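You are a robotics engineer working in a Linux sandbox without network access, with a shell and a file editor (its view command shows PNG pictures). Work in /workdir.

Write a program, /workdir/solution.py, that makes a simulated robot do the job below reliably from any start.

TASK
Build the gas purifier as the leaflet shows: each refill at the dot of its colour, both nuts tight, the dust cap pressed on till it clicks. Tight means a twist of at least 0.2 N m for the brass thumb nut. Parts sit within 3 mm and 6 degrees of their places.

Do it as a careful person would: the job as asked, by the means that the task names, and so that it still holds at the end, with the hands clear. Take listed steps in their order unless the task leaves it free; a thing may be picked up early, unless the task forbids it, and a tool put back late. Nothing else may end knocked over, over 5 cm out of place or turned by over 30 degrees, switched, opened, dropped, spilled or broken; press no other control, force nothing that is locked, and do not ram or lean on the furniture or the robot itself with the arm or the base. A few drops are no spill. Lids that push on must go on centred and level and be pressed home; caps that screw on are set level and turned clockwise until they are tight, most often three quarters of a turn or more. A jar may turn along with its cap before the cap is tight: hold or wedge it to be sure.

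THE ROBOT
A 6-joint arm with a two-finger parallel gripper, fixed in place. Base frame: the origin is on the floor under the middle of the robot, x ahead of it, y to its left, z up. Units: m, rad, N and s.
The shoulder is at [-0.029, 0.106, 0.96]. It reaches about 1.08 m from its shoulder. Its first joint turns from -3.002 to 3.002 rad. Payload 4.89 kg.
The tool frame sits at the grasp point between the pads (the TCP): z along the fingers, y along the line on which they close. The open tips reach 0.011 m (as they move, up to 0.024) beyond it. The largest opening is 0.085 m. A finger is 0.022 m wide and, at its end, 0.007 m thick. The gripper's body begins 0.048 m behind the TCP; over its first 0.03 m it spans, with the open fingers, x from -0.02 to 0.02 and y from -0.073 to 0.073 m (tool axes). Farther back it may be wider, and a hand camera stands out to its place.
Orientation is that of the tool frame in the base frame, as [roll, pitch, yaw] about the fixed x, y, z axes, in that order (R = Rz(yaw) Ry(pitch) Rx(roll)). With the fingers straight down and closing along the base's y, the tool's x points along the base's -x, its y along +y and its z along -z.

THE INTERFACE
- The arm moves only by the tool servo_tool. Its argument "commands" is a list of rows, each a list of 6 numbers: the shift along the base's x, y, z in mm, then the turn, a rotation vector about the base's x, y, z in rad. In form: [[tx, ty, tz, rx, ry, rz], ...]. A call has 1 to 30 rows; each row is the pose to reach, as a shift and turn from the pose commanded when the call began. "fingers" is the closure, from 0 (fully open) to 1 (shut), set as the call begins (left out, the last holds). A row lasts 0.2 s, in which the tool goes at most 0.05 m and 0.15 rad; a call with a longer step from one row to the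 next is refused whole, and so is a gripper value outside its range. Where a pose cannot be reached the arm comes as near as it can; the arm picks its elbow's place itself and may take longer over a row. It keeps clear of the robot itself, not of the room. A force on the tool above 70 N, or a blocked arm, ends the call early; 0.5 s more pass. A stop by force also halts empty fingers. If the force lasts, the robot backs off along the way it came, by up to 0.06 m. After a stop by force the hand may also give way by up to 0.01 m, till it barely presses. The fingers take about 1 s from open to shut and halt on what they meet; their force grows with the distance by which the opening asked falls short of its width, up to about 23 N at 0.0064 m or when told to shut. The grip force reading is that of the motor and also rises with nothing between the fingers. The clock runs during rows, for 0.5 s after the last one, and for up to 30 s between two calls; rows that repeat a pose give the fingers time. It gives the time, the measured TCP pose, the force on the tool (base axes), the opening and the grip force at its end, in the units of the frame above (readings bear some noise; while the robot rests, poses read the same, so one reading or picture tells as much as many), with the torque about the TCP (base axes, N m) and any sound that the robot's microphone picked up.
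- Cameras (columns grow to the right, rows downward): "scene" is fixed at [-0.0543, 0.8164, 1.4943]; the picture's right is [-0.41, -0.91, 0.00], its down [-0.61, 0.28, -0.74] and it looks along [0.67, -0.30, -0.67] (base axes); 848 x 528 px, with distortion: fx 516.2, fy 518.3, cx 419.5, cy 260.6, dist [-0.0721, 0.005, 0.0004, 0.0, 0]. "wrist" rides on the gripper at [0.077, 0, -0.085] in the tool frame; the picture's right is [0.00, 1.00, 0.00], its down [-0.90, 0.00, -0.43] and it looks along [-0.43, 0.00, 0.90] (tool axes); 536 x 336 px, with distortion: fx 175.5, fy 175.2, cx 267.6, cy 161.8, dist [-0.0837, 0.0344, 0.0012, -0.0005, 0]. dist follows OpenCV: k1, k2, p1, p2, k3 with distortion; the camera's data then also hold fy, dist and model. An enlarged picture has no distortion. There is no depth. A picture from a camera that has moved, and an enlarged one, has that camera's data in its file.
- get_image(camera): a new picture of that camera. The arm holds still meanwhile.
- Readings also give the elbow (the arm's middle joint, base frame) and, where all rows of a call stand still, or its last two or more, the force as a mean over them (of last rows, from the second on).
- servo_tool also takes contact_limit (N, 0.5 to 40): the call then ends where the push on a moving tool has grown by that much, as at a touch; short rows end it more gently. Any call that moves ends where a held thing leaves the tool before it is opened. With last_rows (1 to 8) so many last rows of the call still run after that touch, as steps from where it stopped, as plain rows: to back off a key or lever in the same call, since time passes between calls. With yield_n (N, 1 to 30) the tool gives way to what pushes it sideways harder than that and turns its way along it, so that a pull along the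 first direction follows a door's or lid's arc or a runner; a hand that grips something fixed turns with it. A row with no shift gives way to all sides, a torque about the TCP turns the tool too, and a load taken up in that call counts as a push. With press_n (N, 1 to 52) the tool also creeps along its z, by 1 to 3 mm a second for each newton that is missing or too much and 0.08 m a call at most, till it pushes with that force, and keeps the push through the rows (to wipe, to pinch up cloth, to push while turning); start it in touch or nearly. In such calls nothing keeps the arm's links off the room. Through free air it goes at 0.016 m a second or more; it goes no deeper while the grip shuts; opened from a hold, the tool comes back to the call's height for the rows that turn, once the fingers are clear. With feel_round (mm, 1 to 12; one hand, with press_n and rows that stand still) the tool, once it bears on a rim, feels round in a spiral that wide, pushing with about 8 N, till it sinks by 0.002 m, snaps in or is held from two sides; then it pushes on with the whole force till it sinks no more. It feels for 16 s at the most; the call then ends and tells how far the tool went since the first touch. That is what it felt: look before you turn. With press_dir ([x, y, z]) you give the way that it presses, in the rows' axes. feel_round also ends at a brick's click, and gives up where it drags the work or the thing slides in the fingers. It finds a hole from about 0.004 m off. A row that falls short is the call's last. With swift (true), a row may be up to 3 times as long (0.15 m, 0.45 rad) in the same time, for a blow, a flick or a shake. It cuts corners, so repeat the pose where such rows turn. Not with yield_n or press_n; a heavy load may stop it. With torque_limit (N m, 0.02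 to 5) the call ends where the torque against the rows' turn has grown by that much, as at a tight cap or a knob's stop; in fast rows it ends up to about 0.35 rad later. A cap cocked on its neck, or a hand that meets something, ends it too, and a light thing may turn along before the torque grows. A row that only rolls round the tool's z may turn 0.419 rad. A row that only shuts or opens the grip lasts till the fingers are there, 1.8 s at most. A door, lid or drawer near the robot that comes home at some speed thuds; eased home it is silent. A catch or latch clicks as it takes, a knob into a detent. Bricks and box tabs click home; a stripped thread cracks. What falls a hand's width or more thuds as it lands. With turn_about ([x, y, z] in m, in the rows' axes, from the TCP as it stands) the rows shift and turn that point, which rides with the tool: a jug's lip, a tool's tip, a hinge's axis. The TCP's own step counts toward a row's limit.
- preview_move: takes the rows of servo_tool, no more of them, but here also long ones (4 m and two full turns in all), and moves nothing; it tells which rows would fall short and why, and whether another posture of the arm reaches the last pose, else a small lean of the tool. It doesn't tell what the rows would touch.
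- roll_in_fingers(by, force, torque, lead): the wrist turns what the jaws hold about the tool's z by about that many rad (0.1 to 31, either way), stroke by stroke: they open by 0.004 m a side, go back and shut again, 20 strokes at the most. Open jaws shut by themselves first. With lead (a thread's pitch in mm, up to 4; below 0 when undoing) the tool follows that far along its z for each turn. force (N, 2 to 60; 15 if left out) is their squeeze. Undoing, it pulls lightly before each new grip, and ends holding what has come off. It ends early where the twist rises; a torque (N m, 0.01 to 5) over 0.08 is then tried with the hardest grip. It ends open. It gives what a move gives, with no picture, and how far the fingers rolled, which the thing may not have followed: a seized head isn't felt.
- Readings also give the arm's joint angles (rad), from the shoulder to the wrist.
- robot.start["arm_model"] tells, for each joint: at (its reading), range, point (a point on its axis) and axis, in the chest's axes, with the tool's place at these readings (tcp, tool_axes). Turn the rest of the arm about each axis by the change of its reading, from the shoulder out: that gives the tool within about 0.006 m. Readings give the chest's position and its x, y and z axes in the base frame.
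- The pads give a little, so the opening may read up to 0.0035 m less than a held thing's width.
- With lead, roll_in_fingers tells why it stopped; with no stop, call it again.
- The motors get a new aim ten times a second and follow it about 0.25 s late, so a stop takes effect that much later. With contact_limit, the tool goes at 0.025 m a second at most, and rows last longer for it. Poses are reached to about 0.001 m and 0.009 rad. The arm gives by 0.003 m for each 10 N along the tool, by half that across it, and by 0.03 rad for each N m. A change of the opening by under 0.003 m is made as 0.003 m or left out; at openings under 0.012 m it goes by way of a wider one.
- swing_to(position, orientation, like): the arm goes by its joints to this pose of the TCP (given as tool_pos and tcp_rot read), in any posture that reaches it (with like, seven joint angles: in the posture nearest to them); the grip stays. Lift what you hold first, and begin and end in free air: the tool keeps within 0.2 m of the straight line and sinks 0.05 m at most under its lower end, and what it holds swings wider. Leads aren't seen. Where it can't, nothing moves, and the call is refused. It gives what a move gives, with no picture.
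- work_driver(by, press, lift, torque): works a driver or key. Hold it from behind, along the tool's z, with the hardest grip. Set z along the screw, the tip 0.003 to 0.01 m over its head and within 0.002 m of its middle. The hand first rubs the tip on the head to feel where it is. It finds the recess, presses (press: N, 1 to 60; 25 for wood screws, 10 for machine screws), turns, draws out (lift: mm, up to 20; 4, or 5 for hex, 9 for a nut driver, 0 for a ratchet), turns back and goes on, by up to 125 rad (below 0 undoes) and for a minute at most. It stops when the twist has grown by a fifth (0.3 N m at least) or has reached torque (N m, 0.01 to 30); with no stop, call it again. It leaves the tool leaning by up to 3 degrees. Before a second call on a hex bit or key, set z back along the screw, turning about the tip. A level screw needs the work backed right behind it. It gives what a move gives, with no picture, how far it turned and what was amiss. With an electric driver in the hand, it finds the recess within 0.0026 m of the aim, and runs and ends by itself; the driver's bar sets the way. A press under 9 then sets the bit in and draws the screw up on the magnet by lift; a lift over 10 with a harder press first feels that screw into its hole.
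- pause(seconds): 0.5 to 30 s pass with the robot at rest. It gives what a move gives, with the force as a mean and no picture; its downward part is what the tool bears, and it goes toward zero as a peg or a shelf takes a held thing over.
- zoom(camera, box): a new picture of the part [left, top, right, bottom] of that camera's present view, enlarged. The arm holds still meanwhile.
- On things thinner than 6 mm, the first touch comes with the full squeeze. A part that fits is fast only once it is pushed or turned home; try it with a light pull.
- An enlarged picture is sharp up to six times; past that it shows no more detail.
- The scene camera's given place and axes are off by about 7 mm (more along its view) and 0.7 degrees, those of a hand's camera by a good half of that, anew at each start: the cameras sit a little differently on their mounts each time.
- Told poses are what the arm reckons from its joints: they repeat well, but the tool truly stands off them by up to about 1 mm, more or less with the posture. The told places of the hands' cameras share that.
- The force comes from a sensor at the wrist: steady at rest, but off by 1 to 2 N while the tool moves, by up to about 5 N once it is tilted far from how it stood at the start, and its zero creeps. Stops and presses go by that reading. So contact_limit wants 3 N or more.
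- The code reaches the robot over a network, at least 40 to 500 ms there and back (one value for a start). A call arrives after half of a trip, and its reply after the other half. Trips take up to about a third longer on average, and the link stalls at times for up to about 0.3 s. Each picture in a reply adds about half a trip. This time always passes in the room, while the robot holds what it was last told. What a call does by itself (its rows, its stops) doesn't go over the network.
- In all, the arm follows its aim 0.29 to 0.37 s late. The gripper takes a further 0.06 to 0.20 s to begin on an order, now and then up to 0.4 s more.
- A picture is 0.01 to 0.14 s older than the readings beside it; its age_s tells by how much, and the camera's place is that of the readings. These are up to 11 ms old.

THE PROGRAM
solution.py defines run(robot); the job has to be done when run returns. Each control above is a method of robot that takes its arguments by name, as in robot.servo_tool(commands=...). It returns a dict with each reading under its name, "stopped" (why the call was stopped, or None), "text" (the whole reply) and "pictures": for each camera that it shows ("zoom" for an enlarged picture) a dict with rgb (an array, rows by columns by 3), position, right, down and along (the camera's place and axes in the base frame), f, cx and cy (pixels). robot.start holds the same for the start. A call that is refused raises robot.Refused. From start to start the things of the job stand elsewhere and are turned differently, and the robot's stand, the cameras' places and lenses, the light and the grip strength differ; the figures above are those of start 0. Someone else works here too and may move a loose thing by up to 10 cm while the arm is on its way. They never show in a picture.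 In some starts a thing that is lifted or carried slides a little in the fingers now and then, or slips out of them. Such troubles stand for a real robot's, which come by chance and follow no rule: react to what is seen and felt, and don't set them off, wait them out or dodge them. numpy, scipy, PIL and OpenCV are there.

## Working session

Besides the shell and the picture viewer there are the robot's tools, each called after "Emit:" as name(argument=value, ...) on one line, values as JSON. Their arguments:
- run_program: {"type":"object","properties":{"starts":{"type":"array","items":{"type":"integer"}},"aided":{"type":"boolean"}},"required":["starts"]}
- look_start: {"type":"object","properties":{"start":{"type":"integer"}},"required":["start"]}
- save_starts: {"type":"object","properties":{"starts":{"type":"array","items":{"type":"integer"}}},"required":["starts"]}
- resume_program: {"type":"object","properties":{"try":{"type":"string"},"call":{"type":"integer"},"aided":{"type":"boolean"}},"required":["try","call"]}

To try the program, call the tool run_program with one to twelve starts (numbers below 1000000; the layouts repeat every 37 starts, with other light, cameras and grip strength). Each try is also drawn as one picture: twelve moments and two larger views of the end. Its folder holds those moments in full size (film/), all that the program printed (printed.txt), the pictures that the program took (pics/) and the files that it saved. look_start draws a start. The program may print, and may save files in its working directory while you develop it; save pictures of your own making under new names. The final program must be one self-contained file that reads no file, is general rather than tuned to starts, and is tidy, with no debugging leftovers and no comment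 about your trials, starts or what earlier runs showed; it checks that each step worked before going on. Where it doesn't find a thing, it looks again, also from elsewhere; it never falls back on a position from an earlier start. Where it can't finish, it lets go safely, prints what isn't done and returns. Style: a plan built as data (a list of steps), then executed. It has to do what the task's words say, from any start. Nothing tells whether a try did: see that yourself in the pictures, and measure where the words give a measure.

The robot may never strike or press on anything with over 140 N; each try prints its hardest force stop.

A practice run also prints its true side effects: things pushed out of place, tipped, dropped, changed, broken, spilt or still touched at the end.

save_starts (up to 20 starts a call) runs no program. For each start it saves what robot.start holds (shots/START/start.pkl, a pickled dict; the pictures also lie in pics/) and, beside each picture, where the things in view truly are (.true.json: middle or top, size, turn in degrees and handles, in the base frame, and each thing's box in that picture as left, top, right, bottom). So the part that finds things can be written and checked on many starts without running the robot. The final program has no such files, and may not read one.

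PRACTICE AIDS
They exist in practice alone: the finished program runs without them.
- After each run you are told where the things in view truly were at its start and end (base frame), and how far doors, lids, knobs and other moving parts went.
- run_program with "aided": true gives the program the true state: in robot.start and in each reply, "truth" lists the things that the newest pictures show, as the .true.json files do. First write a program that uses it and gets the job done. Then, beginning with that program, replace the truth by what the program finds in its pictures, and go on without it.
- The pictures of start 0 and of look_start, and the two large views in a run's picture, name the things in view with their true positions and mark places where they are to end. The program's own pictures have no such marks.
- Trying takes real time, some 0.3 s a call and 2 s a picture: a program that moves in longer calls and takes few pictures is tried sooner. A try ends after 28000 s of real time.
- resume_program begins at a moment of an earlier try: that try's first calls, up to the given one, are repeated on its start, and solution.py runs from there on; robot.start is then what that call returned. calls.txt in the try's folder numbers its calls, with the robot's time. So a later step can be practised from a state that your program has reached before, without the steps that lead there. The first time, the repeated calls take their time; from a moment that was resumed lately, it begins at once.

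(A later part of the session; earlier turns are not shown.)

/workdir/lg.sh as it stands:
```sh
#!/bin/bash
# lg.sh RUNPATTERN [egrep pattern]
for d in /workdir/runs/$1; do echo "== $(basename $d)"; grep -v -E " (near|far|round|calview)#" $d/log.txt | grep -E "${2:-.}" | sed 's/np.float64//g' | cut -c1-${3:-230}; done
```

View /workdir/v/a.png

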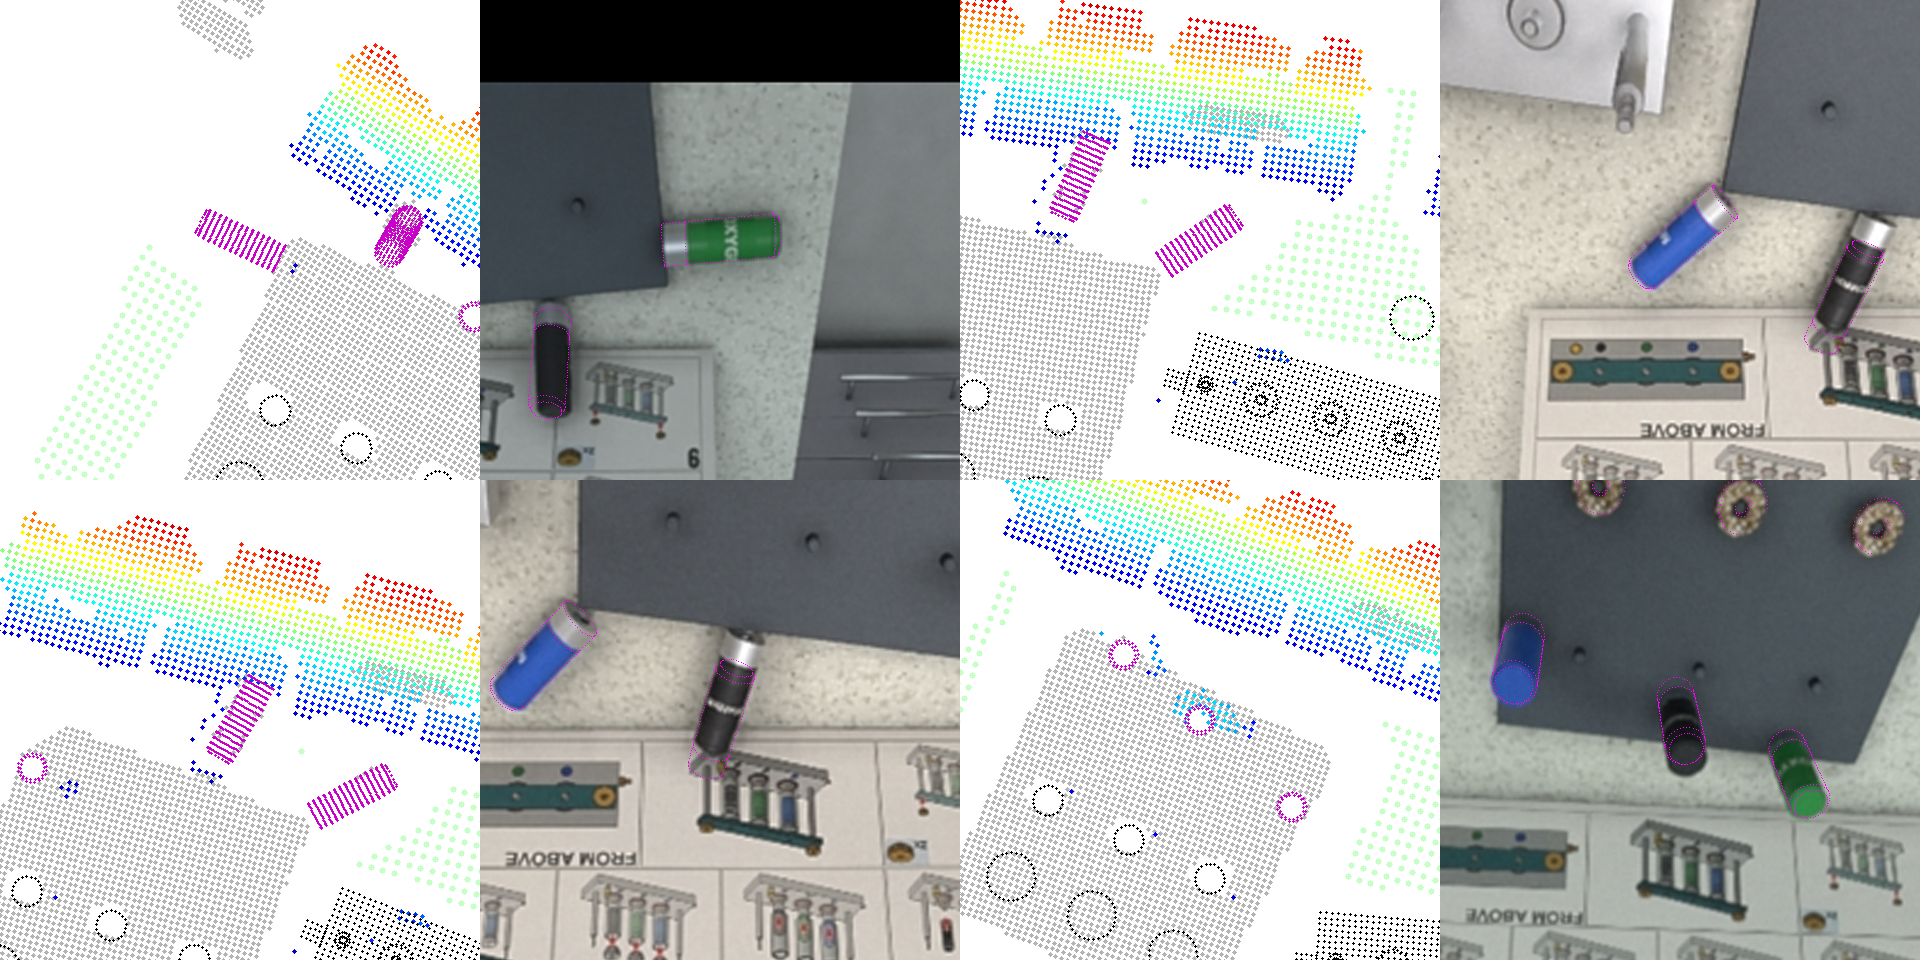

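```bash
cd /workdir && ls -lt v | head -12; cat v/t15.py; echo ------; cat v/t14.py; ./lg.sh '031_start2' | head -150 | cut -c1-200
```

```text
total 31144
-rw-r--r-- 1 agent agent 1510735 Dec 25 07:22 a.png
-rw-r--r-- 1 agent agent    1289 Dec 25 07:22 mapview.py
-rw-r--r-- 1 agent agent    1636 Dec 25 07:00 plan.py
-rw-r--r-- 1 agent agent    1304 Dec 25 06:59 t15.py
-rw-r--r-- 1 agent agent     389 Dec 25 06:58 t14.py
-rw-r--r-- 1 agent agent    1126 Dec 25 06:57 t13.py
-rw-r--r-- 1 agent agent     614 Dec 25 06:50 o1.txt
-rw-r--r-- 1 agent agent     721 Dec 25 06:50 mkmaps.py
-rw-r--r-- 1 agent agent    1691 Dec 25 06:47 t12.py
-rw-r--r-- 1 agent agent     939 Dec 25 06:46 t11.py
-rw-r--r-- 1 agent agent     414 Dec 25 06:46 t10.py
exec(open('/workdir/off.py').read())
S={}
for R in [Run(d) for d in sorted(glob.glob('/workdir/runs/031_start*'))]:
    for e in R.log:
        if e['tag']=='seek':
            n,p=e['things'][0]; k=e['view']; vs=[R.view(j) for j in (k-1,k,k+1) if any(x['tag']=='round' and x['view']==j for x in R.log)]
            S.setdefault(n.split()[-1],[]).append((R,vs,p,n))
def test(key,kinds,true):
    for label,mk in kinds:
        out=[]
        for R,vs,p,n in S[key]:
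            T=Thing(mk(n),p.copy()); sh=sharpen(T,vs,(),True); low=(T.corners[:,2].min()-R.base.pose[2,3])/MM
            out.append((sh,low-min(true,key=lambda t:abs(t-low))))
        out=np.array(out); print(key,label,'share %.2f'%out[:,0].mean(),'bias %.2f sd %.2f'%(out[:,1].mean(),out[:,1].std()),len(out),flush=True)
test('refill',[((f,b,r),lambda n,f=f,b=b,r=r:Kind(n,[Tube(12,(0,f)),Tube(12,(f,b)),Tube(r,(b,72))],drawn=[Tube(12,(0,f)),Tube(12,(f,b))],marks=[rim(0,0,72,r)])) for f in (11,12,13,14) for b in (68,69) for r in (9.5,10)],(0,8))
test('sleeve',[((h,b),lambda n,h=h,b=b:Kind(n,[Tube(18,(0,h),bore=b)],channels=SLEEVE.channels)) for h in (100,101,102) for b in (15,15.5,16)],(0,8))
test('frit',[((h,r,b),lambda n,h=h,r=r,b=b:Kind(n,[Tube(r,(0,h),bore=b)])) for h in (6,7,8) for r in (12,12.4) for b in (4.2,4.6)],(14,))
------
exec(open('/workdir/off.py').read())
R=Run('031_start5'); ims=[]
for e in R.log:
    if e['tag']=='load' and e['view'] in (67,97,117,127,137,147,157,159) or e['tag']=='seek' and e['view'] in(184,124,94,154):
        v=R.view(e['view']); T=[Thing(kind_of(n),p) for n,p in e['things']]
        ims.append(cv2.resize(draw(v,T,2),(640,400),interpolation=cv2.INTER_AREA))
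mont(ims,3,'v/a.png')
== 031_start2
   0.0 sight#0 True
   5.3 first#1 True
  21.7 cal#2 1.00 750.11 [4.37 0.26 -3.54] [-2.86 -4.62 -3.59]
  50.8 found clamp bar 1.36 [751.30 204.82 780.27] 5.46
  50.8 found seal ring 1.89 [382.68 644.41 767.89] 0.00
  50.8 found seal ring 1.86 [329.57 697.45 768.02] 0.00
  50.8 found seal ring 1.82 [435.56 591.49 767.36] 0.00
  50.8 found dust cap 1.55 [811.73 260.89 765.40] 0.00
  50.8 found thumb nut 1.72 [759.16 314.00 764.07] 0.00
  50.8 found thumb nut 1.67 [856.25 236.13 763.22] 0.00
  50.8 found frit 1.79 [379.18 746.72 767.77] 0.00
  50.8 found frit 1.79 [432.11 694.10 767.30] 0.00
  50.8 found frit 1.76 [485.42 641.14 767.11] 0.00
  50.8 found blue refill 1.73 [548.83 704.78 791.91] 0.00
  50.8 found green refill 1.60 [467.13 820.83 792.18] 0.00
  50.8 found black refill 0.96 [506.84 775.75 791.08] 0.00
  50.8 found sleeve head 1.62 [800.69 396.48 771.35] 0.00
  50.8 found sleeve head 1.58 [911.12 253.88 771.27] 0.00
  50.8 found sleeve head 1.33 [858.05 306.75 782.09] 0.00
  50.8 found sleeve 1.16 [804.95 540.16 802.62] 0.00
  50.8 found sleeve 1.05 [977.85 432.04 803.06] 0.00
  50.8 found sleeve 1.03 [935.38 319.45 806.88] 0.00
  50.8 STEP 0 dust cap on the port call 42
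  88.9 seek#22 dust cap 1.78 ((0.84), 0.96, True) [0.23 0.09 -0.68] 7.11 0.00
  88.9 carry 4.70 -10.00 -70.00
 100.0 part#24 0.98 1.00 [-0.44 -0.33 0.21] 7.32
 103.0 down None [-0.04 -0.47 0.15]
 104.6 grip 14.90 41.40 [0.60 0.30 1.40]
 106.2 load#25 0.38 [-0.22 -0.41 -0.03] [-0.11 0.35 0.02] 14.90
 110.4 base#26 1.00 [1.00 1.00 1.00] [0.22 -0.25 0.15] -0.91
 112.2 load#27 0.93 [1.16 -0.59 0.05] [0.24 3.09 -0.03] 14.90
 112.2 base#28 1.00 [1.00 1.00 1.00] [0.35 -0.16 -0.01] -0.59
 114.0 entry [-0.30 -0.42 14.10]
 115.8 insert stopped in row 6:  [-0.04 0.14 8.60] [-0.80 -0.20 0.70] [0.02 -0.03 -0.01]
 117.8 heard heard: snap
 117.8 press [-0.26 -0.24 0.20]
 121.0 check#29 0.90 1.00 [-0.44 0.76 -0.87]
 121.0 STEP 1 seal ring at the blue dot call 66
 128.5 seek#31 seal ring 1.77 ((1.0), 0.77, True) [-0.06 0.25 -0.84] 14.44 0.00
 139.2 firm [-0.84 0.08 0.38] 39.60 19.90 [1.00 -0.30 0.90] 
 144.6 light 39.00 39.60 [2.30 3.00 3.80]
 149.4 light 39.20 39.60 [0.50 0.70 0.50]
 154.2 lift#34 False 7.00 0.89 39.60 [1.20 0.70 0.80] 
 164.2 light 39.20 39.60 [0.40 0.50 0.50]
 168.9 lift#35 False 5.75 0.95 39.60 [0.00 0.60 0.30] 
 179.1 light 39.20 39.60 [0.00 0.30 0.00]
 183.9 light 39.00 39.60 [3.30 2.80 2.60]
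 188.7 light 39.20 39.60 [0.90 0.90 0.50]
 193.4 lift#36 False 5.50 0.95 39.60 [0.70 0.60 0.70] 
 203.6 light 39.20 39.60 [0.40 0.30 0.20]
 208.5 light 39.00 39.60 [0.00 0.10 0.00]
 213.3 light 38.80 39.60 [2.90 2.80 3.60]
 218.1 light 39.00 39.60 [0.60 0.90 0.10]
 222.8 lift#37 False 6.00 0.95 39.60 [1.10 1.40 0.20] 
 232.6 light 39.00 39.60 [0.40 0.40 0.00]
 237.4 light 38.80 39.60 [3.00 3.00 2.80]
 242.4 light 39.00 39.60 [0.90 0.80 0.20]
 247.1 lift#38 False 7.25 1.00 39.60 [0.60 0.60 0.40] 
 257.0 light 39.00 39.60 [0.40 0.20 0.20]
 261.8 light 38.80 39.60 [3.00 2.80 3.30]
 266.8 light 39.00 39.60 [0.30 0.50 0.20]
 271.6 light 38.80 39.60 [3.40 2.70 3.00]
 276.3 light 39.00 39.60 [0.50 0.50 0.70]
 281.0 lift#39 False 6.25 0.95 39.60 [0.50 0.80 1.20] 
 291.4 light 39.00 39.60 [0.20 0.10 0.30]
 296.1 light 38.80 39.60 [2.30 2.50 2.30]
 300.9 light 39.00 39.60 [0.90 0.40 0.20]
 305.6 lift#40 False 5.00 0.95 39.60 [0.30 0.50 0.70] 
 308.1 TROUBLE not lifted
 310.5 STEP 2 seal ring at the green dot call 217
 316.6 seek#42 seal ring 1.80 ((1.0), 0.8, True) [0.14 0.22 -0.67] 14.74 0.00
 324.9 firm [0.20 -0.33 0.08] 38.90 15.30 [0.50 -0.20 0.80] 
 329.7 light 38.30 38.90 [0.00 0.00 0.10]
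 334.5 light 38.10 38.40 [1.70 1.30 1.90]
 339.3 light 38.30 38.40 [0.30 0.50 0.50]
 344.0 lift#45 False 3.50 0.75 38.40 [0.20 0.20 0.20] 
 354.1 light 38.30 38.40 [0.10 0.30 0.90]
 358.7 lift#46 False 3.75 0.75 38.40 [0.20 0.10 0.40] 
 369.2 light 38.30 38.40 [0.20 0.40 0.30]
 374.0 light 38.10 38.40 [0.10 0.10 0.00]
 379.0 light 37.90 38.40 [3.50 2.70 2.80]
 383.8 light 38.10 38.40 [0.60 0.50 1.00]
 388.4 lift#47 False 4.67 0.75 38.40 [0.30 0.30 0.50] 
 398.7 light 38.10 38.90 [0.80 0.70 0.40]
 403.3 lift#48 False 0.75 0.75 38.90 [0.10 0.30 0.30] 
 414.0 light 38.10 38.90 [0.10 0.50 0.40]
 418.9 light 37.90 38.90 [3.00 2.70 2.90]
 423.7 light 38.10 38.90 [0.50 0.60 0.90]
 428.3 lift#49 True 3.00 0.75 38.90 [1.20 0.50 0.80] 
 433.3 base#50 1.00 [1.00 1.00 1.00] [-0.62 0.31 0.18] 1.95
 435.2 base#51 1.00 [1.00 1.00 1.00] [0.48 0.07 -0.05] -1.15
 437.9 over#52 3.25 0.75 38.90 [0.70 0.80 0.60]
 442.5 round [331.00 -193.43 36.28] 38.90 24.10 [1.00 -0.90 0.50] 
 442.5 load#53 3.50 0.52 [0.15 -0.07 -0.10] [-1.57 4.29 0.00]
 445.7 insert stopped in row 5:  1.38 [0.07 0.44 12.69]
 448.9 wiggle [0.48 -0.95 11.09] [-0.40 -2.70 1.90]
 450.0 insert stopped in row 3:  1.38 [0.45 -0.94 11.20]
 455.4 touch stopped in row 4:  [0.08 -0.18 9.70] [0.40 -0.30 0.80]
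 456.7 free#54 
 456.7 STEP 3 seal ring at the black dot call 332
 463.0 seek#56 seal ring 1.75 ((1.0), 0.75, True) [-0.13 -0.01 0.00] 14.76 0.00
 471.2 firm [0.47 0.21 -0.24] 39.60 19.50 [1.30 -0.40 0.70] 
 476.1 light 39.00 39.60 [3.50 2.80 2.80]
 480.9 light 39.20 39.60 [0.70 0.80 0.70]
 485.6 lift#59 False 5.75 0.95 39.60 [0.10 0.50 0.80] 
 495.9 light 39.20 39.60 [0.20 0.20 0.50]
 501.1 light 39.00 39.60 [3.20 3.00 3.20]
 505.9 light 39.20 39.60 [1.30 0.70 1.00]
 510.6 lift#60 False 5.25 0.95 39.60 [0.80 0.20 0.30] 
 520.6 light 39.20 39.60 [0.40 0.30 0.60]
 525.4 lift#61 False 5.25 0.95 39.60 [0.00 0.50 0.50] 
 535.3 light 39.20 39.60 [0.00 0.10 0.30]
 540.0 light 39.00 39.60 [2.30 2.80 3.00]
 544.9 light 39.20 39.60 [0.20 0.30 0.40]
 549.7 light 39.00 39.60 [0.10 0.40 0.20]
 554.5 light 38.80 39.60 [3.00 3.00 2.90]
 559.3 light 39.00 39.60 [0.50 0.60 0.80]
 564.0 lift#62 False 5.00 0.95 39.60 [1.10 0.40 0.40] 
 574.5 light 39.00 39.60 [0.10 0.10 0.10]
 579.4 light 38.80 39.60 [2.90 2.60 2.80]
 584.4 light 39.00 39.60 [0.60 1.20 0.70]
 589.1 lift#63 False 5.50 0.95 39.60 [0.40 0.60 0.80] 
 599.2 light 39.00 39.60 [0.20 0.10 0.00]
 604.2 light 38.80 39.60 [3.10 3.40 3.00]
 609.0 light 39.00 39.60 [0.70 0.60 0.30]
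 613.7 lift#64 False 5.50 0.95 39.60 [1.20 0.30 0.80] 
 623.6 light 39.00 39.60 [0.30 0.80 0.70]
 628.3 lift#65 False 5.00 0.95 39.60 [0.10 0.60 0.40] 
 631.3 TROUBLE not lifted
 633.6 STEP 4 frit at the blue dot call 475
 639.4 seek#67 frit 1.43 ((0.95), 0.52, True) [-0.38 0.79 -0.02] 13.14 0.00
 639.4 carry 1.14 -5.00 -40.00
 645.2 part#69 0.67 0.87 [0.54 -1.54 0.13] 13.27
 648.0 down None [-0.42 0.36 -0.52]
 649.4 grip 23.50 41.10 [1.60 -0.80 1.90]
 651.0 load#70 0.73 [-0.16 -0.01 -0.13] [0.97 -0.06 -0.08] 23.50
 654.5 base#71 1.00 [1.00 1.00 1.00] [-0.10 0.18 -0.34] 0.76
 656.3 load#72 0.73 [0.24 0.19 -0.18] [-0.22 -3.93 0.02] 23.50
 656.3 base#73 1.00 [1.00 1.00 1.00] [0.38 0.25 -0.09] -0.55
 658.2 entry [0.13 -0.60 23.72]
 662.0 insert stopped in row 15: [0.44 -0.42 0.82] [1.60 -0.40 2.20] [0.04 0.17 0.00]
 662.0 load#74 0.73 [0.23 0.03 -0.01] [-0.02 3.95 0.01] 23.50
 665.2 check#75 0.73 0.77 [0.56 -0.67 1.50]
 665.2 STEP 5 frit at the green dot call 499
 671.9 seek#77 frit 1.42 ((0.94), 0.52, True) [-0.30 0.44 -0.05] 12.65 0.00
 671.9 carry 0.35 0.00 -90.00
 676.2 part#79 0.66 0.85 [0.52 -1.24 0.19] 12.84
 679.1 down None [0.19 0.53 -0.11]
 680.4 grip 24.70 40.80 [2.30 -0.20 1.70]
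```

```bash
cd /workdir && cat v/t12.py; echo -----; cat v/t13.py; ./lg.sh '031_start2' | sed -n 151,330p | grep -v -E "base#|entry" | cut -c1-170
```

```text
exec(open('/workdir/off.py').read())
for R in [Run(d) for d in sorted(glob.glob('/workdir/runs/031_start*'))]:
  for mode in ('told','tool','mixed'):
    R.cache={}; R.W.pose=np.eye(4)
    def V(k):
        v=R.view(k); t=camera_pose(R.D['views'][k]); m=v.tool@R.W.mount
        v.told={'told':t,'tool':m,'mixed':frame(v.tool[:3,3]+t[:3,:3]@R.W.mount[:3,:3].T@R.W.mount[:3,3],t[:3,:3])}[mode]; return v
    views=[V(e['view']) for e in R.log if e['tag']=='calview']; base=Thing(BASE,R.base.pose.copy())
    seen = [(view, view.project(apply(pose, DOTS[:2]))) for view, pose in zip(views, map(sight_base, views)) if pose is not None]
    fr=lambda:[Freedom(R.W, (0.005,) * 3 + (0.01,) * 3, np.zeros(3)),Freedom(base, (0.02, 0.02, 0.02, 0, 0, 0.1), base.middle)]
    solve(lambda: np.concatenate([(view.project(apply(base.pose, DOTS[:2])) - at).ravel() for view, at in seen]),fr(), np.zeros(10), lambda miss: 1 / (1 + (miss / 5) ** 2), 6)
    sh=fit(views,[base],fr(),1.5*MM)
    res=np.concatenate([(lambda e:e.misses()/v.scale(base.middle))(find_edges(v,base,.001)) for v in views])/MM
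    out=[]
    for e in R.log:
        if e['tag']=='base':
            v=V(e['view']); b=Thing(BASE,base.pose.copy()); s=fit([v],[b],[Freedom(b,(.003,.003,.0001,0,0,.03),b.middle)],.0025,[Thing(kind_of(n),p) for n,p in e['all'] if n!='base'])
            L=inverse(base.pose)@b.pose
            if s>.6: out.append([*(apply(L,[0,.034,0])-[0,.034,0])[:2]/MM,bearing(L[:3,0])/MM])
    out=np.array(out)
    print(R.n,mode,'share %.2f rms %.3f z %.2f'%(sh,res.std(),base.pose[2,3]/MM),'cam',np.round((R.W.mount@R.W.pose)[:3,3]/MM,1),'base mean',np.round(out.mean(0),2),'sd',np.round(out.std(0),2),len(out))
-----
exec(open('/workdir/off.py').read())
B=load_ck('031_start0',9); b=B.bench
part=next(t for t in b.things if t.kind is REFILLS[2])
places=[p for p in spins(part.kind,B.base.pose@frame(np.array([60,34,49])*MM))]
c=b.best_carry(part,top_grips(part.kind,15),places,lambda tool: 1.5*(1+tool[:3,0]@B.base.pose[:3,1]))
print(c.cost,np.arcsin(c.grip[0,2])/DEG)
t=c.taken@c.grip; ob=b.obstacles(part)
for up in np.arange(0,.33,.025):
    T=shifted(t,up*Z); print('%.3f room %.1f load %.1f'%(up,b.room([T],.024,ob,.01)/MM,part.kind.distance(apply(c.grip@inverse(T),ob)).min()/MM), b.linkage.solve(T)[1])
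T=shifted(c.left@c.grip,(190-49)*MM*Z); print(b.room([T],.024,ob,.01)/MM,part.kind.distance(apply(c.grip@inverse(T),ob)).min()/MM, b.linkage.solve(T)[1])
B=load_ck('031_start5',16); b=B.bench
part=next(t for t in b.things if t.kind is BAR); print((part.corners[:,2]-b.top)/MM)
ob=b.obstacles(part)
for p in spins(BAR,part.pose):
    t=p@top_grip(BAR,0); print(b.strain(t,.04,ob,.19), b.room([t],.04,ob))
    near=ob[hand_distance(.04,apply(inverse(t),ob))<.003]; print(np.round(apply(inverse(p),near)/MM)[:8], (near[:8,2]-b.top)/MM)
 682.0 load#80 0.72 [-0.01 0.23 0.00] [-0.27 -7.12 -0.01] 24.70
 687.6 load#82 0.76 [-0.05 -0.46 -0.09] [1.72 -11.45 0.01] 24.70
 693.0 insert stopped in row 15: [0.18 -0.20 0.15] [0.90 0.10 1.20] [0.03 0.11 0.00]
 693.0 load#84 0.80 [0.13 -0.01 -0.12] [-0.37 -11.96 -0.03] 24.70
 696.2 check#85 0.85 0.71 [0.68 -1.34 2.31]
 696.2 STEP 6 frit at the black dot call 523
 702.8 seek#87 frit 1.52 ((0.95), 0.58, True) [-0.54 -0.53 0.31] 12.80 0.00
 702.8 carry 1.14 5.00 -40.00
 707.4 part#89 0.62 0.88 [-0.29 -0.29 0.05] 12.85
 710.4 down None [-0.44 -0.65 0.49]
 711.7 grip 24.70 41.10 [1.30 -0.20 1.20]
 713.4 load#90 0.63 [-0.21 -0.42 0.05] [-0.30 -4.71 -0.05] 24.70
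 718.7 load#92 0.65 [-0.30 0.27 -0.14] [-0.06 -6.84 -0.00] 24.50
 724.4 insert stopped in row 15: [0.13 -0.05 -0.52] [1.80 -1.20 1.20] [0.20 0.22 -0.02]
 724.4 load#94 0.72 [0.04 -0.20 -0.09] [-0.27 -0.87 -0.03] 24.00
 727.3 check#95 0.82 0.71 [0.87 -0.40 2.19]
 727.3 STEP 7 blue refill at its dot call 547
 733.5 seek#97 blue refill 1.65 ((0.98), 0.68, True) [0.07 -0.23 -0.49] 5.81 0.00
 733.5 carry 0.82 -5.00 -40.00
 737.4 part#99 0.86 0.96 [-0.08 -0.43 -0.21] 5.59
 741.0 down None [0.42 -0.07 -0.04]
 742.6 grip 24.00 41.20 [1.60 -0.50 1.20]
 744.1 load#100 0.68 [-1.03 -0.18 -0.10] [-4.77 -3.74 0.42] 24.00
 748.9 load#102 0.94 [-0.11 0.53 0.11] [-7.90 -4.68 0.66] 24.00
 753.6 insert stopped in row 11: [-0.25 0.16 -1.23] [1.50 -0.30 1.50] [0.04 0.21 0.02]
 753.6 load#104 0.89 [-0.37 0.05 0.11] [-0.31 -1.37 0.02] 24.00
 756.6 check#105 0.94 0.98 [-0.68 0.48 -1.97]
 756.6 STEP 8 green refill at its dot call 571
 762.8 seek#107 green refill 1.49 ((0.98), 0.54, True) [-0.19 -0.04 -1.32] 5.24 0.00
 762.8 carry 1.62 -15.00 -90.00
 765.6 part#109 0.86 0.97 [0.04 -0.25 -0.27] 4.97
 769.3 down None [-0.17 0.28 -0.54]
 770.6 grip 24.00 40.80 [1.70 0.30 2.80]
 772.2 load#110 0.70 [-0.35 -0.34 -0.07] [-3.96 1.45 0.97] 24.00
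 778.0 load#112 0.86 [-1.21 -0.34 0.09] [1.82 -12.62 -0.47] 24.00
 782.6 insert stopped in row 10: [-0.29 0.99 -1.44] [2.20 -0.50 3.00] [0.11 0.26 0.04]
 782.6 load#114 0.82 [0.08 -0.29 -0.16] [1.00 0.92 -0.24] 24.00
 785.6 check#115 0.92 0.99 [-0.20 1.01 -2.15]
 785.6 STEP 9 black refill at its dot call 595
 792.7 seek#117 black refill 1.16 ((0.68), 0.5, True) [1.00 1.22 -0.40] 5.06 0.00
 792.7 carry 3.11 -15.00 -130.00
 798.6 part#119 0.79 0.54 [0.33 0.39 -0.27] 4.79
 803.1 down None [-0.37 0.56 -0.36]
 804.5 grip 24.00 40.50 [1.10 -0.30 0.90]
 806.0 load#120 0.75 [-1.24 0.50 -0.06] [2.77 -2.97 -0.65] 24.00
 813.8 load#122 0.80 [-0.19 -1.77 0.13] [1.35 -3.99 -0.47] 24.00
 818.6 insert None [0.43 0.70 -1.69] [2.40 -1.60 4.50] [0.22 0.31 0.03]
 818.6 load#124 0.76 [-0.15 0.11 0.05] [-2.47 -2.80 0.64] 24.00
 821.6 check#125 0.91 0.94 [0.80 1.22 -2.20]
 821.6 STEP 10 sleeve at the blue dot call 619
 828.2 seek#127 sleeve 1.29 ((0.77), 0.49, True) [-0.47 -0.29 -2.98] -1.97 0.00
 828.2 carry 2.96 -15.00 -50.00
 833.5 part#129 0.55 0.67 [0.59 0.09 -0.17] -2.14
 837.3 down None [0.28 -0.11 -0.06]
 838.7 grip 34.80 41.20 [1.40 -0.70 2.70]
 840.3 load#130 0.40 [-0.47 -0.22 0.09] [-2.59 -6.03 0.64] 34.80
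 845.2 load#132 0.64 [1.00 0.69 -0.49] [-8.66 4.49 2.30] 34.80
 858.5 insert None [-0.03 0.28 -2.94] [1.30 -1.00 1.50] [0.07 0.18 0.04]
 858.5 load#134 0.71 [-0.07 0.28 -0.50] [-2.71 -2.45 0.77] 34.80
 861.5 check#135 0.52 0.25 [1.24 -1.19 -1.51]
 861.5 STEP 11 sleeve at the green dot call 644
 867.9 seek#137 sleeve 1.23 ((0.72), 0.48, True) [1.26 -1.61 -3.01] -1.56 0.00
 867.9 TROUBLE no grip
 872.2 STEP 12 sleeve at the black dot call 652
 877.7 seek#140 sleeve 1.06 ((0.6), 0.45, True) [-0.24 -0.06 0.57] 5.84 0.00
 877.7 TROUBLE no grip
```

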